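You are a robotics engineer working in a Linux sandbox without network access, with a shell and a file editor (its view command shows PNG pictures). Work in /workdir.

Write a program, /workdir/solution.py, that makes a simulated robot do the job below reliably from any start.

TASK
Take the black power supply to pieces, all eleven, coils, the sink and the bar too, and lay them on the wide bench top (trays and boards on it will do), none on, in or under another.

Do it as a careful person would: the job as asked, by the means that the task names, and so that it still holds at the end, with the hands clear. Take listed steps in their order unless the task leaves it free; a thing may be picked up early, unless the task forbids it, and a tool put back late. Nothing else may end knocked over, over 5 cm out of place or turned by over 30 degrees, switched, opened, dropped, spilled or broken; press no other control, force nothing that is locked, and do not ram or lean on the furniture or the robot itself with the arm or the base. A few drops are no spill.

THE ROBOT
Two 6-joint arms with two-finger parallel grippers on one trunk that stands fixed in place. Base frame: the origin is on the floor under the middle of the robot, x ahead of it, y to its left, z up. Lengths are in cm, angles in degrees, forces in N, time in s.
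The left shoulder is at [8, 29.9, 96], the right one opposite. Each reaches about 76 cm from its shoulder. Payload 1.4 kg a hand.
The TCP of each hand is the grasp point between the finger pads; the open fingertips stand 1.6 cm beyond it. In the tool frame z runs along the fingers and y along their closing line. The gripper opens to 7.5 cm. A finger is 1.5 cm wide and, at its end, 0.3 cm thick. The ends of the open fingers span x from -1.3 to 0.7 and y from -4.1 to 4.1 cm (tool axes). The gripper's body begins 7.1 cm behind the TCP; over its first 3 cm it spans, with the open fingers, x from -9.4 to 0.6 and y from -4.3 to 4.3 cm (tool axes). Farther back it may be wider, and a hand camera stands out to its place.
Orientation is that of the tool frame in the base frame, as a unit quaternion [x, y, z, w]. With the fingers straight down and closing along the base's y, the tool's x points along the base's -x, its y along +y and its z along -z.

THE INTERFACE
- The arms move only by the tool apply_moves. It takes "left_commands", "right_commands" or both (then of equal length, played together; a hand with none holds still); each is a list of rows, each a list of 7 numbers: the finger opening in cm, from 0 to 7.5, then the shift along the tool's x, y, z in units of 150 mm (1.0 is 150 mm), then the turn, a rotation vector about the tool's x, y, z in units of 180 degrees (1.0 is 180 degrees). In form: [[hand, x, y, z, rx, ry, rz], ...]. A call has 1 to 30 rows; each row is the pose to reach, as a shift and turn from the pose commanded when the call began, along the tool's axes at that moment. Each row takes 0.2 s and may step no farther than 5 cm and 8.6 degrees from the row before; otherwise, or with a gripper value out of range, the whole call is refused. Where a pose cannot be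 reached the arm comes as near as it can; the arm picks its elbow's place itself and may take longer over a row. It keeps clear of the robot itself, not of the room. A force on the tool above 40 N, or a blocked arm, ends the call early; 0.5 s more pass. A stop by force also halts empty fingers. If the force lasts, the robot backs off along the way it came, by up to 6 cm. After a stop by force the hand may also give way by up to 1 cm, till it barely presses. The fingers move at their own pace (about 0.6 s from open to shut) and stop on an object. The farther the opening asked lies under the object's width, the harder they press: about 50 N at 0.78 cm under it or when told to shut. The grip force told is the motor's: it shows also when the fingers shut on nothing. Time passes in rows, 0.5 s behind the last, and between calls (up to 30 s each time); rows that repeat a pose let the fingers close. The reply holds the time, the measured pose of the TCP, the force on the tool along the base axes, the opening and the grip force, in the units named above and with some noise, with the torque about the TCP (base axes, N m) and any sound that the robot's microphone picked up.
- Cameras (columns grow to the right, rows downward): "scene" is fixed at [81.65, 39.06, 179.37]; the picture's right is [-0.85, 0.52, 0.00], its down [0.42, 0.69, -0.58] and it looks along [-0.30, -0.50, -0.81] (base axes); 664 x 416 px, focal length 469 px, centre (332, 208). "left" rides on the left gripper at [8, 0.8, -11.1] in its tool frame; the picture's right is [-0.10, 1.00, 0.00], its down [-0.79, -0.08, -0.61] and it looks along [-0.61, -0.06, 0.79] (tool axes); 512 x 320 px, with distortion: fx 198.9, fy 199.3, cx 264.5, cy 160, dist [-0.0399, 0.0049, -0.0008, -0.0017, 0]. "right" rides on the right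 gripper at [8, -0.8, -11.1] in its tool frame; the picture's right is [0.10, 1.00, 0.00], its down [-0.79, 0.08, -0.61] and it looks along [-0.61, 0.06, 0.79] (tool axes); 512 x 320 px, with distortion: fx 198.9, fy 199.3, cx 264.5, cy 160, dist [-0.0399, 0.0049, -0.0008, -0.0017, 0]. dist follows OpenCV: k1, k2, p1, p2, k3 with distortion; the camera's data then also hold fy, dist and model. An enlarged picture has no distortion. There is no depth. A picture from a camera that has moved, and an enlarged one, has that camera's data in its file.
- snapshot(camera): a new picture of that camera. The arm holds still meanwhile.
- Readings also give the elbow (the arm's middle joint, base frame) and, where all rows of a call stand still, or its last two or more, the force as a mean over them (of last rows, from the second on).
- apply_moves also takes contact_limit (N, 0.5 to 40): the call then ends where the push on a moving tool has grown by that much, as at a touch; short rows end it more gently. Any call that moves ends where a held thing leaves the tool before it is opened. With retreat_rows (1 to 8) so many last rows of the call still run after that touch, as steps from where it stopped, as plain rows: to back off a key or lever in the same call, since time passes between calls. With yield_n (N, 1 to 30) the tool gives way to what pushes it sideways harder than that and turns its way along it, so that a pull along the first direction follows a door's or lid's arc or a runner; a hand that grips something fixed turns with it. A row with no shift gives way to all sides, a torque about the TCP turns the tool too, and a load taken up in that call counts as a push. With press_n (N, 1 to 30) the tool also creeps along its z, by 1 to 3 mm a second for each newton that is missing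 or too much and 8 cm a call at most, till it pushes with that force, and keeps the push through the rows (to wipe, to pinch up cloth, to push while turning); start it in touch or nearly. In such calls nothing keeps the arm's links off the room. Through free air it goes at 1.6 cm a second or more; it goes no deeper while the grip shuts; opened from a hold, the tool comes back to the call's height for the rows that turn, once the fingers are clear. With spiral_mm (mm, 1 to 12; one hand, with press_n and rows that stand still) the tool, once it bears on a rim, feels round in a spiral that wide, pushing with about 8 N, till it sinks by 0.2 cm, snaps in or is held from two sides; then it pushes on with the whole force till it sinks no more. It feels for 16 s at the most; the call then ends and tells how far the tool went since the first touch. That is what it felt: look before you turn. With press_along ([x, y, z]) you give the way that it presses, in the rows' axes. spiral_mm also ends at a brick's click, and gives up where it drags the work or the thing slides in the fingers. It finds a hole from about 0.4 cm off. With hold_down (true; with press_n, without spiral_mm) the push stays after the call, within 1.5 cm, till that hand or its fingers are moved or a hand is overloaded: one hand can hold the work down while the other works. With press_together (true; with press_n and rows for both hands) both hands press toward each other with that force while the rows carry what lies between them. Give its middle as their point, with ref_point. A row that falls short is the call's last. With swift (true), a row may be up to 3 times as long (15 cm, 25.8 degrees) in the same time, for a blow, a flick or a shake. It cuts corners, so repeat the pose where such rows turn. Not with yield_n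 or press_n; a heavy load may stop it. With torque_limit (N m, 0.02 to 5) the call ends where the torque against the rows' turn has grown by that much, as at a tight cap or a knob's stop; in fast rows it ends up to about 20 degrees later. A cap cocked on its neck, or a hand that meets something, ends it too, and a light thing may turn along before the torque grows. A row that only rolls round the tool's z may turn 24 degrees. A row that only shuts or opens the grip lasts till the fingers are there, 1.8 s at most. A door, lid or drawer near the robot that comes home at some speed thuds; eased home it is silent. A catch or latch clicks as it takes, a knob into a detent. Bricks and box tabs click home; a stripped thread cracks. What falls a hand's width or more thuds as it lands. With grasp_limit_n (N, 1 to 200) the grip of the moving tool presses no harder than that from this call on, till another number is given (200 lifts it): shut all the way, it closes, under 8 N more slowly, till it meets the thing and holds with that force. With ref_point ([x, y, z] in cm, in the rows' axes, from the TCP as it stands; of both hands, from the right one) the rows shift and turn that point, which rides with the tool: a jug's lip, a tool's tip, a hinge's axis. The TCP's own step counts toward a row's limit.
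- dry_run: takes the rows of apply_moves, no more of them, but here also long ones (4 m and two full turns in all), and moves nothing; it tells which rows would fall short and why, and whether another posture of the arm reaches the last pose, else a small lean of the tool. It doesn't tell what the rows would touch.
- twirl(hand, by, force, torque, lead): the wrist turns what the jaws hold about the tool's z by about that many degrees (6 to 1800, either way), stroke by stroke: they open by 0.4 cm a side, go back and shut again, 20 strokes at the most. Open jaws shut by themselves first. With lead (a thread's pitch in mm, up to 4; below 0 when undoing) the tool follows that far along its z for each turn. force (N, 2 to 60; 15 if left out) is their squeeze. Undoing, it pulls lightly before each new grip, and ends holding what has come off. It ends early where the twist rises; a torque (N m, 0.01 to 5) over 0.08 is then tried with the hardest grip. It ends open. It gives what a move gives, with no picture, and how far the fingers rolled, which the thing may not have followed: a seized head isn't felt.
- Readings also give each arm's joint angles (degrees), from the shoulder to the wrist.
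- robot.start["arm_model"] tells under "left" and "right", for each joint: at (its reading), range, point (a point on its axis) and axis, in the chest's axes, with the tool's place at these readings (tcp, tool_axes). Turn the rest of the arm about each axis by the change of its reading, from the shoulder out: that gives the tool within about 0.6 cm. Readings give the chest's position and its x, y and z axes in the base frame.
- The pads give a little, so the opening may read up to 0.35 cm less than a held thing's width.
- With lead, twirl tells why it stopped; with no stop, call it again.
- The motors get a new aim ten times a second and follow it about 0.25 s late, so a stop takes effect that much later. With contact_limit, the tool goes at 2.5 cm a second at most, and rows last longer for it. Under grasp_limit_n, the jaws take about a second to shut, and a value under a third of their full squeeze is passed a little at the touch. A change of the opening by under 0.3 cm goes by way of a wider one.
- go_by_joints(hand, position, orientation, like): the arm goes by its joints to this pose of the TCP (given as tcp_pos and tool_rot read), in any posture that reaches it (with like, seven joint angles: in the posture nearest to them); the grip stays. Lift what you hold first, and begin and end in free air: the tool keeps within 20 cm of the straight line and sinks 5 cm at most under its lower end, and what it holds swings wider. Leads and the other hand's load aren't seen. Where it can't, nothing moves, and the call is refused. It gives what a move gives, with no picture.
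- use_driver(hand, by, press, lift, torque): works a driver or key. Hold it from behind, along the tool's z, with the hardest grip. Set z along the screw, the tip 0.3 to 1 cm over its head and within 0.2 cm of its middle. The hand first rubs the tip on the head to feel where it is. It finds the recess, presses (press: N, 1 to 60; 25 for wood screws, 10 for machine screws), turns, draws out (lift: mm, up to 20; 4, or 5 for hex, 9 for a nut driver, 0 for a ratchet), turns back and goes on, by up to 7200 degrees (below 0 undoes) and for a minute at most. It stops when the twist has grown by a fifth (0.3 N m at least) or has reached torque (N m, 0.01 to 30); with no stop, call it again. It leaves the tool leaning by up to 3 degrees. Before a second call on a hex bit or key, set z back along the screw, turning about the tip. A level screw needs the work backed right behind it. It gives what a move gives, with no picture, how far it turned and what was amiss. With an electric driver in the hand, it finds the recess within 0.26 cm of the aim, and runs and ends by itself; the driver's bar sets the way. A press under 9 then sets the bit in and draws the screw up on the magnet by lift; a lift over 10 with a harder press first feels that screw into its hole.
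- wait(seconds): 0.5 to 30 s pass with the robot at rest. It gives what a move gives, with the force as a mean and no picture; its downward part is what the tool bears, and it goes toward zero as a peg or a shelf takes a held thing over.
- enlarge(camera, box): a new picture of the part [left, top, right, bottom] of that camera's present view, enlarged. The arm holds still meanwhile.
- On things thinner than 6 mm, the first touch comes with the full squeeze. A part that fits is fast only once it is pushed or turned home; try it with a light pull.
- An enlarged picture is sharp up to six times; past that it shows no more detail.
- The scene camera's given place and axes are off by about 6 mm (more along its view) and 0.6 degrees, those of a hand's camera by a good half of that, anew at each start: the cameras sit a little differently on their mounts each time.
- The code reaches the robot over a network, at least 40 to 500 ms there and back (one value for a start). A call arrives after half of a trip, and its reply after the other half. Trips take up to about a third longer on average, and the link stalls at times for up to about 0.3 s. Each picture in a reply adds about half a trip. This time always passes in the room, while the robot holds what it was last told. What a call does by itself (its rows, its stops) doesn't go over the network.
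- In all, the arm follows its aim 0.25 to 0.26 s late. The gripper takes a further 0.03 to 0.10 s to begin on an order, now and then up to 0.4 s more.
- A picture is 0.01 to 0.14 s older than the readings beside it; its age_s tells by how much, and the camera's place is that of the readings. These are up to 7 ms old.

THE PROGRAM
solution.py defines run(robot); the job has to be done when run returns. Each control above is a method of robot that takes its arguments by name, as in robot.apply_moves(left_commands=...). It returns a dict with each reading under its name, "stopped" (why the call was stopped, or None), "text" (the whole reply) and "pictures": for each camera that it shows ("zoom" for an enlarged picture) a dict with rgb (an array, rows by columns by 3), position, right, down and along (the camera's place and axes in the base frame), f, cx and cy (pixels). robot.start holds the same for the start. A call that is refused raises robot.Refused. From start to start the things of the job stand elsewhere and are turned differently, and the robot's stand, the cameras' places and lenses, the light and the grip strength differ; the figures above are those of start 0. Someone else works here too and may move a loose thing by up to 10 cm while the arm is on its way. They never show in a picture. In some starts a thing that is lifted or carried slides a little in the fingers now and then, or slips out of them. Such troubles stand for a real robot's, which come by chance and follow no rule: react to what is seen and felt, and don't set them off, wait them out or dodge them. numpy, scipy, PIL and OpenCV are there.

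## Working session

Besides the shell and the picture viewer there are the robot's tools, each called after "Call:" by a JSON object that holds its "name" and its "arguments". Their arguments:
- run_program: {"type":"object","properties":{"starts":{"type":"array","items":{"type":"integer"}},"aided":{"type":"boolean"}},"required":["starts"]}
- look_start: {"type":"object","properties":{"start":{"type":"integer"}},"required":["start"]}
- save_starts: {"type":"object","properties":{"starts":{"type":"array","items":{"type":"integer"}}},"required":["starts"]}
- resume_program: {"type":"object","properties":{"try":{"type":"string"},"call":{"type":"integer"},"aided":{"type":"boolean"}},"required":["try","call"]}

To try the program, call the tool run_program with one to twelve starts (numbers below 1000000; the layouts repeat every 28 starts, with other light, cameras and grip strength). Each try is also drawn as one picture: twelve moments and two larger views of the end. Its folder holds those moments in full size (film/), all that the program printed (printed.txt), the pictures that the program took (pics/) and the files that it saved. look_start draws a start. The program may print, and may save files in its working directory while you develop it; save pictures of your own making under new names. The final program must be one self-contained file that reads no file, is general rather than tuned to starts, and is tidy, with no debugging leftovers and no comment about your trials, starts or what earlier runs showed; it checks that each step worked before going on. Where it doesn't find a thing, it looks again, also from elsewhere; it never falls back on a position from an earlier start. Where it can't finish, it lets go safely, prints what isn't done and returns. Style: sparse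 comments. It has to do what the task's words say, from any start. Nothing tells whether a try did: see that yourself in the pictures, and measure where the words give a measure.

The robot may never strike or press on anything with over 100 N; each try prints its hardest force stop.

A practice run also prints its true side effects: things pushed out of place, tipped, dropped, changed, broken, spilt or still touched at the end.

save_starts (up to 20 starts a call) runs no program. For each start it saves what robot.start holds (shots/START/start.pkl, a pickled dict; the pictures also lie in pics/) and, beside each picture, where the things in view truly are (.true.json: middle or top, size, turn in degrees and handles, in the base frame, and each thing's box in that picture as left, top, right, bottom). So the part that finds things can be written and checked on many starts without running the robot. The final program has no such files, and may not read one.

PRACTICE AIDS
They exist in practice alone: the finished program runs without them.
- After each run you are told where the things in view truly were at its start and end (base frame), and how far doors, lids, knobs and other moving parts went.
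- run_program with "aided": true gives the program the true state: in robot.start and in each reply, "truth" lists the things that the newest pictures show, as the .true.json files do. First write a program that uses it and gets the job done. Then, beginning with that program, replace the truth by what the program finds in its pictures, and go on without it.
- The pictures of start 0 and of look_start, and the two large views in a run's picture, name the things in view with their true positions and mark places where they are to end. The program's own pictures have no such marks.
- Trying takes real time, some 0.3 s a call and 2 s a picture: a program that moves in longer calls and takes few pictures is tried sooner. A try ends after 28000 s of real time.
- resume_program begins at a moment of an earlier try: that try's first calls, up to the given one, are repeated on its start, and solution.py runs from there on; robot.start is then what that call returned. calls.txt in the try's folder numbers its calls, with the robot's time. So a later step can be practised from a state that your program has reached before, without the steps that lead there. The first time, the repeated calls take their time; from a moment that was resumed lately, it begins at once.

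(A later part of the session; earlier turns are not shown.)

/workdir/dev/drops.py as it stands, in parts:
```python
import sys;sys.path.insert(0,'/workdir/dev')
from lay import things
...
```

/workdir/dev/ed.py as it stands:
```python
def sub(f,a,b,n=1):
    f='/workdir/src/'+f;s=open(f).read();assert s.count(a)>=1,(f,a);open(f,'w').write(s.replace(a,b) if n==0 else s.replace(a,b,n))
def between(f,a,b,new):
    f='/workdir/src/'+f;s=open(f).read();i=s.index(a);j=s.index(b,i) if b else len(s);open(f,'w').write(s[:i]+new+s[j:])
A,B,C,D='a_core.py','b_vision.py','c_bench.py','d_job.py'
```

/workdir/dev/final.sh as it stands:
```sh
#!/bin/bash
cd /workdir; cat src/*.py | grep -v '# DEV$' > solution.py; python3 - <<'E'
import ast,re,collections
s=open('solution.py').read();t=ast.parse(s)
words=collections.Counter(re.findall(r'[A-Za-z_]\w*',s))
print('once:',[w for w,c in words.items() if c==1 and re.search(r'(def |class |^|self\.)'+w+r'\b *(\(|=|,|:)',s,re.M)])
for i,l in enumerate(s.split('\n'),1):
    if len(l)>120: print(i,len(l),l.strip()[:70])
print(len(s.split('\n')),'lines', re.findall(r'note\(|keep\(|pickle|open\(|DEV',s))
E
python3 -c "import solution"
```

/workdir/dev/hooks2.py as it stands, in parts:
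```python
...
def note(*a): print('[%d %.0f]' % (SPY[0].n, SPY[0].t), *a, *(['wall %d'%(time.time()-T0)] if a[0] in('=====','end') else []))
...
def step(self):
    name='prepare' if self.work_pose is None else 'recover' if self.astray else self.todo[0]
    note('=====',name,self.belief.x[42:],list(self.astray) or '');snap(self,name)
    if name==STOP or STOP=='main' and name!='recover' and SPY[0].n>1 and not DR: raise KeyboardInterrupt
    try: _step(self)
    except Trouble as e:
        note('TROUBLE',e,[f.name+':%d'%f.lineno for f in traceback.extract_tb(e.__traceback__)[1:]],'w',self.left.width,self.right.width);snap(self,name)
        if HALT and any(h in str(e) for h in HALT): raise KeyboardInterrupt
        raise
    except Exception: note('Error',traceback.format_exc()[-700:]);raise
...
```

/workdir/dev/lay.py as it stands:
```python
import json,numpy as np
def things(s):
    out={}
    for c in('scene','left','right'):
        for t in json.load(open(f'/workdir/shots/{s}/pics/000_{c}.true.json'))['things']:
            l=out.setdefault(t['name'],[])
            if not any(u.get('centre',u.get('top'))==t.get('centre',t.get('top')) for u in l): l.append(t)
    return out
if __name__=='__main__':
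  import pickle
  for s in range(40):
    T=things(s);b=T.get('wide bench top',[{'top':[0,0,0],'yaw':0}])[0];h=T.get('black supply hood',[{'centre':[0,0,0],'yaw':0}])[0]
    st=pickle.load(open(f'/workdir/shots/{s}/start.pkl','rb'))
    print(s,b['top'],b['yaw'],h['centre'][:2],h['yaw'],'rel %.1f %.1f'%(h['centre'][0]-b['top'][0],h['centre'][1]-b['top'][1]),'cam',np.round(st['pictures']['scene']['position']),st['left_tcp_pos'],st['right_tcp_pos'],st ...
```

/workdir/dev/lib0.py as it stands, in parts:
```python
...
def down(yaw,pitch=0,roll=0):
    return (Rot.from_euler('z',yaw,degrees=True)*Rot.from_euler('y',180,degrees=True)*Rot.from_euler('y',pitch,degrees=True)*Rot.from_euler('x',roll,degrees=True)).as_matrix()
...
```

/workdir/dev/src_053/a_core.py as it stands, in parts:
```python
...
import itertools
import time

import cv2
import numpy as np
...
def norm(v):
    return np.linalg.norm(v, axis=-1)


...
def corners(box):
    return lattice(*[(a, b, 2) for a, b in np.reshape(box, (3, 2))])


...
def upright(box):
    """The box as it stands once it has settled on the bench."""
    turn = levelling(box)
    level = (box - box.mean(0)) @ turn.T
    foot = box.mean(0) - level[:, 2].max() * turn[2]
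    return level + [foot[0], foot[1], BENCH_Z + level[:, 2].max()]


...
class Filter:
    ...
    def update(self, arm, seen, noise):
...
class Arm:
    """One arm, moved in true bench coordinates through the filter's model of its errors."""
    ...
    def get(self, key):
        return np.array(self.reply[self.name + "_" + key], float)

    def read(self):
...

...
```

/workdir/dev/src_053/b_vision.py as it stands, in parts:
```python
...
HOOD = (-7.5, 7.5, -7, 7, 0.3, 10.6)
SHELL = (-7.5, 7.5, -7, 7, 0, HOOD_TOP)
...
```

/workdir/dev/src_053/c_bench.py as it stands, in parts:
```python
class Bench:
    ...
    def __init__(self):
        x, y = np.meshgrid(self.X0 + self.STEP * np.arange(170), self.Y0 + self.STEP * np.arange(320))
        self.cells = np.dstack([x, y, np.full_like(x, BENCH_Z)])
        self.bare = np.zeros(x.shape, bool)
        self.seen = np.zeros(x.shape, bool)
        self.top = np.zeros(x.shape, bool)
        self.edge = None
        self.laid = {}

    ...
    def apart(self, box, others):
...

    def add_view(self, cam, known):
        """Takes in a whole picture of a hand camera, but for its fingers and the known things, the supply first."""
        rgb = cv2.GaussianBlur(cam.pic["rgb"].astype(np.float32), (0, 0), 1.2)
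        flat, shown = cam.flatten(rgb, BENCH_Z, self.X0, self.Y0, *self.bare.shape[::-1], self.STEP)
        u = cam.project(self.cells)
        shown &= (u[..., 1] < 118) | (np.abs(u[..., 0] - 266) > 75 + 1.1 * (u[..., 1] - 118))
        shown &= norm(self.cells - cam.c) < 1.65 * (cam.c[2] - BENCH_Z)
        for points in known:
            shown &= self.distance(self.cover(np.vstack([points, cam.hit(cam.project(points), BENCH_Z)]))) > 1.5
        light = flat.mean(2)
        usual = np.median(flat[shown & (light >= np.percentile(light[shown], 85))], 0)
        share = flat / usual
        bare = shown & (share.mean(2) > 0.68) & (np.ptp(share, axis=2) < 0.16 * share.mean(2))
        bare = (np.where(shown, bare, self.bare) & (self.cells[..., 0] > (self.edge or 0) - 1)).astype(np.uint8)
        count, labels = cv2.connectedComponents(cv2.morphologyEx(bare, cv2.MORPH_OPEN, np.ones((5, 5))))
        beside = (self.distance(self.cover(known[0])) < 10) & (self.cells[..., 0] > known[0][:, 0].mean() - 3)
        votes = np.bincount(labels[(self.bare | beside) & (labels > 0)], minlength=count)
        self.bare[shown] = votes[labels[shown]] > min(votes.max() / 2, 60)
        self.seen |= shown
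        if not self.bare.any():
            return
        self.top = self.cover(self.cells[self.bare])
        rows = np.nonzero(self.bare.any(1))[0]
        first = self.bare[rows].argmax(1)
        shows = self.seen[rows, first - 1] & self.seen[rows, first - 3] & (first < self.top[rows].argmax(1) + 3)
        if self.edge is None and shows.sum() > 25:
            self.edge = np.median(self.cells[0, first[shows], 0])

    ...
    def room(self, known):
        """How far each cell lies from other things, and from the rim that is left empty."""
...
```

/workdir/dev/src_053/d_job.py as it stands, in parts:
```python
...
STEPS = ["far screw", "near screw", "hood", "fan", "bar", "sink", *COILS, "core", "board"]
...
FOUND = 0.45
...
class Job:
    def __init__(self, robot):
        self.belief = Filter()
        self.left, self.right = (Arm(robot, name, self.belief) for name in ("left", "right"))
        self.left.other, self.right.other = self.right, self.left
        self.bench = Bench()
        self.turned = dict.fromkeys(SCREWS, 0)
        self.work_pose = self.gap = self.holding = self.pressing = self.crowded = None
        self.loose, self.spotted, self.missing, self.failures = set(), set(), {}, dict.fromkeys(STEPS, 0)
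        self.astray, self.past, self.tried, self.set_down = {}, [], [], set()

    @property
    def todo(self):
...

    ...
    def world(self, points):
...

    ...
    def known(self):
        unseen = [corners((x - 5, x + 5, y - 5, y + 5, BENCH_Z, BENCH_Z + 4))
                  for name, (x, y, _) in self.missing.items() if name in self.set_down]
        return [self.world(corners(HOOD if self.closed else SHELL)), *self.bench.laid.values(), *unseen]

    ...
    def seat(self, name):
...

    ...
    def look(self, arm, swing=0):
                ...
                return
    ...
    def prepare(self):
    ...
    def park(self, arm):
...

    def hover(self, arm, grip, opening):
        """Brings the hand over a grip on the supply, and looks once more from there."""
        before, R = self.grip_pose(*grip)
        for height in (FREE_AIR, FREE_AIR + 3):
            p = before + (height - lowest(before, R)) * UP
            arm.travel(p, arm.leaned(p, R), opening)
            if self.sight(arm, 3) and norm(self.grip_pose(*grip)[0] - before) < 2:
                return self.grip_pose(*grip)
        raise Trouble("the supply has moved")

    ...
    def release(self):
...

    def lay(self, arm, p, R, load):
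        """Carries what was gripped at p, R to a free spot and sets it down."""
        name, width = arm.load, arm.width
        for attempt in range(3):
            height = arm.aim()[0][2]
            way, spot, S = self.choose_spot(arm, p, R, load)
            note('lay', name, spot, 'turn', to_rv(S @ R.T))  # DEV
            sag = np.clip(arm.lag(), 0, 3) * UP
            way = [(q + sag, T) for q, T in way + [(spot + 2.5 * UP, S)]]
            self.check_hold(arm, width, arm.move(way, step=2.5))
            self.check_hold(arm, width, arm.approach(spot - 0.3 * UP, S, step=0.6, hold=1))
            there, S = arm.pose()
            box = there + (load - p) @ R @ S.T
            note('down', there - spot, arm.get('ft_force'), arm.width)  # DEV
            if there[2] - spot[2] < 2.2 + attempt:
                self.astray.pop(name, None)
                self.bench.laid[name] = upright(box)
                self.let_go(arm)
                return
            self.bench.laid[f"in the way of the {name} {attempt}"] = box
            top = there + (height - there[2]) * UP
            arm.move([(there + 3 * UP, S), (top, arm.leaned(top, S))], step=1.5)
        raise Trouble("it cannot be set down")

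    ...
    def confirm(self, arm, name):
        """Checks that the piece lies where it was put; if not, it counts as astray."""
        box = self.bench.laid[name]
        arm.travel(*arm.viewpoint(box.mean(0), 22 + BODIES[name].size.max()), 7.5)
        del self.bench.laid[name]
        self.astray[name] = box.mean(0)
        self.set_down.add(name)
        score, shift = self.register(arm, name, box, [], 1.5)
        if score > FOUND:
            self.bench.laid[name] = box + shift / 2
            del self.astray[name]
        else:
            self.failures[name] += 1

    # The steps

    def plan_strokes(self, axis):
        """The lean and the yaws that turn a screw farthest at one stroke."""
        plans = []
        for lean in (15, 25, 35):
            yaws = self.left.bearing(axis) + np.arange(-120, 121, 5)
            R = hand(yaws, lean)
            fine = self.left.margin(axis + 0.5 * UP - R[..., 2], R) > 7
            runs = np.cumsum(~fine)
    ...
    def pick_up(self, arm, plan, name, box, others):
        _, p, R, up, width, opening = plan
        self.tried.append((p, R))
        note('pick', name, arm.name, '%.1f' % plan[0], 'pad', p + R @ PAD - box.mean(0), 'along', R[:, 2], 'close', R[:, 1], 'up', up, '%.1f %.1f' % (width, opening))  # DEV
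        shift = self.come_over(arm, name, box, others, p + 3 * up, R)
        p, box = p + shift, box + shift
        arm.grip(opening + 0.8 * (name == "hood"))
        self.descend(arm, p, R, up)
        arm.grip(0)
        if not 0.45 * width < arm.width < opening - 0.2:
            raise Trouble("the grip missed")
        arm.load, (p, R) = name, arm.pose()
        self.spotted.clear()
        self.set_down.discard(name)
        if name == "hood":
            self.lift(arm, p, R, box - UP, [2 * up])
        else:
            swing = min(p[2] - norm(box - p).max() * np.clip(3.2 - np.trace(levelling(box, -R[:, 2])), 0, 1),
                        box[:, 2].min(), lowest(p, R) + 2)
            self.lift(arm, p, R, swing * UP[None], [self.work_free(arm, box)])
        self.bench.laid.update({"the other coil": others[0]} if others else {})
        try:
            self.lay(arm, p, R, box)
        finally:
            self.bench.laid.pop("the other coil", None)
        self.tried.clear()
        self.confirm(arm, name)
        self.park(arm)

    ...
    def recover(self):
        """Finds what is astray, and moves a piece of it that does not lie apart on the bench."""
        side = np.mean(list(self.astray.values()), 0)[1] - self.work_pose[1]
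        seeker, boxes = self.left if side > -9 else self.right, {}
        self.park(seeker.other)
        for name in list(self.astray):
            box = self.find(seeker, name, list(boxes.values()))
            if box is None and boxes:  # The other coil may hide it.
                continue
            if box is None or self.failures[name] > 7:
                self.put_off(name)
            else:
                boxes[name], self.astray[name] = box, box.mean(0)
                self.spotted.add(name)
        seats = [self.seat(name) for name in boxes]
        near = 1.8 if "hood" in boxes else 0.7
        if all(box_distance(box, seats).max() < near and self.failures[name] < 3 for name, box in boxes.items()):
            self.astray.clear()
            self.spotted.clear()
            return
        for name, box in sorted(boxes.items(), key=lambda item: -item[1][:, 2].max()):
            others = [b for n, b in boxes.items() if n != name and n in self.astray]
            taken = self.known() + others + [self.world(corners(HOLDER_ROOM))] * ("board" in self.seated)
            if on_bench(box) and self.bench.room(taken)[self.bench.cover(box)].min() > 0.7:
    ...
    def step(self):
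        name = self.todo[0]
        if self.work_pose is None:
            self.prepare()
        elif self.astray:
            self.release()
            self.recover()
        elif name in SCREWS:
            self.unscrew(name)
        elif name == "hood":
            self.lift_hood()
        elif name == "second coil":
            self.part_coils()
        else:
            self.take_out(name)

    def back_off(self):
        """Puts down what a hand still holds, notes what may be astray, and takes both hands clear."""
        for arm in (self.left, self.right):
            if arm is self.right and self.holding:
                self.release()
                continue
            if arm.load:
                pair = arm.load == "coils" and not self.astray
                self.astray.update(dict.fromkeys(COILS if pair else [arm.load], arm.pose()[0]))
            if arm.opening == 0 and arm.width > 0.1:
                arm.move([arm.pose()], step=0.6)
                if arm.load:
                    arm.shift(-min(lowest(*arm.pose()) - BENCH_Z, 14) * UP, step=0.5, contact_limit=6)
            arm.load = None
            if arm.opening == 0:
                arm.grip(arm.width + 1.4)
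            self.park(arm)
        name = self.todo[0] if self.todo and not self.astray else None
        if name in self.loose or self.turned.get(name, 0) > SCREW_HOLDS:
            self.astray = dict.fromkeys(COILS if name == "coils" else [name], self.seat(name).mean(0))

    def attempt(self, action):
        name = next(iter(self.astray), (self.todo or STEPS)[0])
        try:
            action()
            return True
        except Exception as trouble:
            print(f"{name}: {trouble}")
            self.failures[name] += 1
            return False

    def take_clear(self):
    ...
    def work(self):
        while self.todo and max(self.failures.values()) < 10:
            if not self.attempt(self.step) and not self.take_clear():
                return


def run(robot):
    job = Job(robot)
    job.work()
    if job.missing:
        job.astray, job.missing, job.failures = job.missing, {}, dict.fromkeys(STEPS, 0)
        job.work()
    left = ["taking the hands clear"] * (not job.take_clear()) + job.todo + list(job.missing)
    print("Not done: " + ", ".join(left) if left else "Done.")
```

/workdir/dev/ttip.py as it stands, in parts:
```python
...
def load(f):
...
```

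```bash
cd /workdir && grep -B3 -A3 "down .* 1.53\]" runs/0[345]*/printed.txt | cut -c1-140; cat dev/drops.py; cat > /tmp/e.py <<'E'
import sys;sys.path.insert(0,'/workdir/dev')
from ed import *
sub(A,"import time\n","import time\nfrom collections import Counter\n")
sub(C,"""        self.seen = np.zeros(x.shape, bool)
""","""        self.once_bare = np.zeros(x.shape, bool)
        self.seen = np.zeros(x.shape, bool)
""")
sub(C,"""        self.seen |= shown
""","""        self.once_bare |= self.bare
        self.seen |= shown
""")
sub(D,"""set(), set(), {}, dict.fromkeys(STEPS, 0)
        self.astray, self.past, self.tried, self.set_down = {}, [], [], set()
""","""set(), set(), {}, Counter()
        self.astray, self.past, self.tried, self.set_down = {}, [], [], set()
        self.blocked, self.unchecked = [], []
""")
sub(D,"""        return [self.world(corners(HOOD if self.closed else SHELL)), *self.bench.laid.values(), *unseen]""",
"""        return [self.world(corners(HOOD if self.closed else SHELL)), *self.bench.laid.values(), *unseen, *self.blocked]""")
sub(D,'''    def lay(self, arm, p, R, load):
        """Carries what was gripped at p, R to a free spot and sets it down."""
        name, width = arm.load, arm.width
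        for attempt in range(3):
''','''    def lay(self, arm, p, R, load, others=()):
        """Sets what was gripped at p, R down on a free spot, and on another where it lands too high."""
        name, width, self.blocked = arm.load, arm.width, list(others)
        for leeway in np.arange(3) + (2.2 if self.astray else 0.85):
''')
sub(D,"""            if there[2] - spot[2] < 2.2 + attempt:
                self.astray.pop(name, None)
                self.bench.laid[name] = upright(box)
""","""            if there[2] - spot[2] < leeway:
                self.astray.pop(name, None)
                self.bench.laid[name] = upright(box)
                self.blocked, self.unchecked = [], list(self.bench.laid)
""")
sub(D,"""            self.bench.laid[f"in the way of the {name} {attempt}"] = box
""","""            self.blocked.append(box)
""")
sub(D,"""        if score > FOUND:
            self.bench.laid[name] = box + shift / 2""","""        if score > FOUND and self.bench.apart(box, self.known()[:1]):
            self.bench.laid[name] = box + shift / 2""")
sub(D,"""    # The steps
""",'''    def review(self):
        """Looks at every piece once more, as someone may have moved one."""
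        self.release()
        self.park(self.right)
        self.look(self.left)
        self.bench.bare |= self.bench.once_bare
        while self.unchecked and not self.astray:
            name = self.unchecked[-1]
            if name in self.bench.laid:
                self.confirm(self.nearer_arm(self.bench.laid[name]), name)
            self.unchecked.pop()

    # The steps
''')
sub(D,"""    def hover(self, arm, grip, opening):""",'''    def nearer_arm(self, points):
        """The arm on the side of these points; the other is parked."""
        arm = self.left if np.mean(points, 0)[1] > self.work_pose[1] - 9 else self.right
        self.park(arm.other)
        return arm

    def hover(self, arm, grip, opening):''')
sub(D,"""        self.bench.laid.update({"the other coil": others[0]} if others else {})
        try:
            self.lay(arm, p, R, box)
        finally:
            self.bench.laid.pop("the other coil", None)
""","""        self.lay(arm, p, R, box, others)
""")
sub(D,"""        side = np.mean(list(self.astray.values()), 0)[1] - self.work_pose[1]
        seeker, boxes = self.left if side > -9 else self.right, {}
        self.park(seeker.other)
""","""        seeker, boxes = self.nearer_arm(list(self.astray.values())), {}
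""")
sub(D,"# The other coil may hide it.","# Another piece may hide it.")
sub(D,"""        seats = [self.seat(name) for name in boxes]
""","""        for name, laid in self.bench.laid.items():
            lower = [box for n, box in boxes.items() if n in self.set_down and box[:, 2].max() < laid[:, 2].max() + 0.5]
            if not self.bench.apart(laid, lower):  # It may have been put on a piece that someone had moved.
                self.astray = {name: self.bench.laid.pop(name).mean(0), **self.astray}
                self.set_down.add(name)
                return
        seats = [self.seat(name) for name in boxes]
""")
sub(D,"""        name = self.todo[0]
        if self.work_pose is None:
            self.prepare()
""","""        name = next(iter(self.todo), None)
        if self.work_pose is None:
            self.prepare()
        elif name is None:
            self.review()
""")
sub(D,"""        for arm in (self.left, self.right):
            if arm is self.right and self.holding:""","""        self.blocked = []
        for arm in (self.left, self.right):
            if arm is self.right and self.holding:""")
sub(D,"""        name = next(iter(self.astray), (self.todo or STEPS)[0])""","""        name = [*self.astray, *self.todo, "the last check"][0]""")
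sub(D,"""        while self.todo and max(self.failures.values()) < 10:""","""        while (self.todo or self.unchecked) and max(self.failures.values(), default=0) < 10:""")
sub(D,"""job.missing, {}, dict.fromkeys(STEPS, 0)""","""job.missing, {}, Counter()""")
sub(D,"""    left = ["taking the hands clear"] * (not job.take_clear()) + job.todo + list(job.missing)
""","""    left = job.todo + list(job.missing) + ["the last check"] * bool(job.unchecked)
    left += ["taking the hands clear"] * (not job.take_clear())
""")
s=open('/workdir/dev/hooks2.py').read()
s=s.replace("else self.todo[0]\n    note","else (self.todo or ['review'])[0]\n    note")
s+='''
# emulated mover: DR['move']=(A,B,feel): the record of A is shifted; B (or None) is steered on to the true A
_rank=Job.rank_spots;_lay=Job.lay;_appr=Arm.approach;ON=[None]
def lay(self,arm,p,R,load,*a):
    m=DR.get('move')
    if m and m[0] in self.bench.laid and arm.load==(m[1] or arm.load) and not self.astray and not(m[0]=='coils' and arm.load=='second coil'):
        del DR['move'];b=self.bench;real=b.laid[m[0]];room=b.room(self.known());d=norm((b.cells-real.mean(0))[...,:2])
        k=np.unravel_index(np.argmax(np.minimum(room,3)*((d>6)&(d<10))-.01*d),d.shape);by=(b.cells[k]-real.mean(0))*[1,1,0]
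        b.laid[m[0]]=real+by;note('MOVE',m,real.mean(0),'record at',real.mean(0)+by)
        if m[1]:
            ON[0]=real.mean(0)+[-1.5,0,0];b.bare|=b.once_bare&(d<6)
            if not m[2]: self.astray[arm.load]=p
    return _lay(self,arm,p,R,load,*a)
def rank(self,arm,p,R,load,w,known,gap,near=False):
    o=_rank(self,arm,p,R,load,w,known,gap,near)
    if ON[0] is not None and (not near or arm.load=='board') and o:
        far=lambda v:norm((v[1]+v[0]@(load.mean(0)-p)-ON[0])[:2]);o.sort(key=far);note('steered',far(o[0]));ON[0]=None
    return o
Job.lay=lay;Job.rank_spots=rank
'''
open('/workdir/dev/hooks2.py','w').write(s)
E
python3 /tmp/e.py && dev/final.sh
```

```text
runs/036_start247/printed.txt-[269 413] >> heard: pop
runs/036_start247/printed.txt-[269 413] pull 0.482934657693761 2.321667849123557 [-0.4  0.8 -0.7] 1.13
runs/036_start247/printed.txt-[270 415] lay sink [44.   47.   80.25] turn [ -0.  -0. -10.]
runs/036_start247/printed.txt:[272 424] down [0.08 0.03 1.53] [-0.8  0.2 10.4] 1.09
runs/036_start247/printed.txt-[276 429] register sink 0.97 [-0.3  0.   0. ]
runs/036_start247/printed.txt-[276 429] ===== coils [ 42.89   2.   -98.57]  wall 579
runs/036_start247/printed.txt-[278 432] sight l score 0.59 share 0.72 surprise 1.2 [-0.14 -0.03 -0.02]
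import sys;sys.path.insert(0,'/workdir/dev')
from lay import things
print('DROPS='+repr({tuple(things(s%28)['black supply hood'][0]['centre'][:2]):d for s,d in eval(sys.argv[1]).items()}))
once: []
2081 lines []
```

```bash
cd /workdir && ls && wc -l src/*.py solution.py && cat dev/build.sh dev/final.sh dev/drops.py
```

```text
dev
pics
runs
shots
solution.py
src
start0
viz
   503 src/a_core.py
   218 src/b_vision.py
    91 src/c_bench.py
   273 src/c_search.py
  1021 src/d_job.py
  2080 solution.py
  4186 total
#!/bin/bash
# usage: build.sh ["python line"]  (development build)
cd /workdir; cat src/*.py dev/hooks2.py > solution.py; echo "$1" >> solution.py; python3 -c "import solution"
#!/bin/bash
cd /workdir; cat src/*.py | grep -v '# DEV$' > solution.py; python3 - <<'E'
import ast,re,collections
s=open('solution.py').read();t=ast.parse(s)
words=collections.Counter(re.findall(r'[A-Za-z_]\w*',s))
print('once:',[w for w,c in words.items() if c==1 and re.search(r'(def |class |^|self\.)'+w+r'\b *(\(|=|,|:)',s,re.M)])
for i,l in enumerate(s.split('\n'),1):
    if len(l)>120: print(i,len(l),l.strip()[:70])
print(len(s.split('\n')),'lines', re.findall(r'note\(|keep\(|pickle|open\(|DEV',s))
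E
python3 -c "import solution"
import sys;sys.path.insert(0,'/workdir/dev')
from lay import things
print('DROPS='+repr({tuple(things(s%28)['black supply hood'][0]['centre'][:2]):d for s,d in eval(sys.argv[1]).items()}))
```

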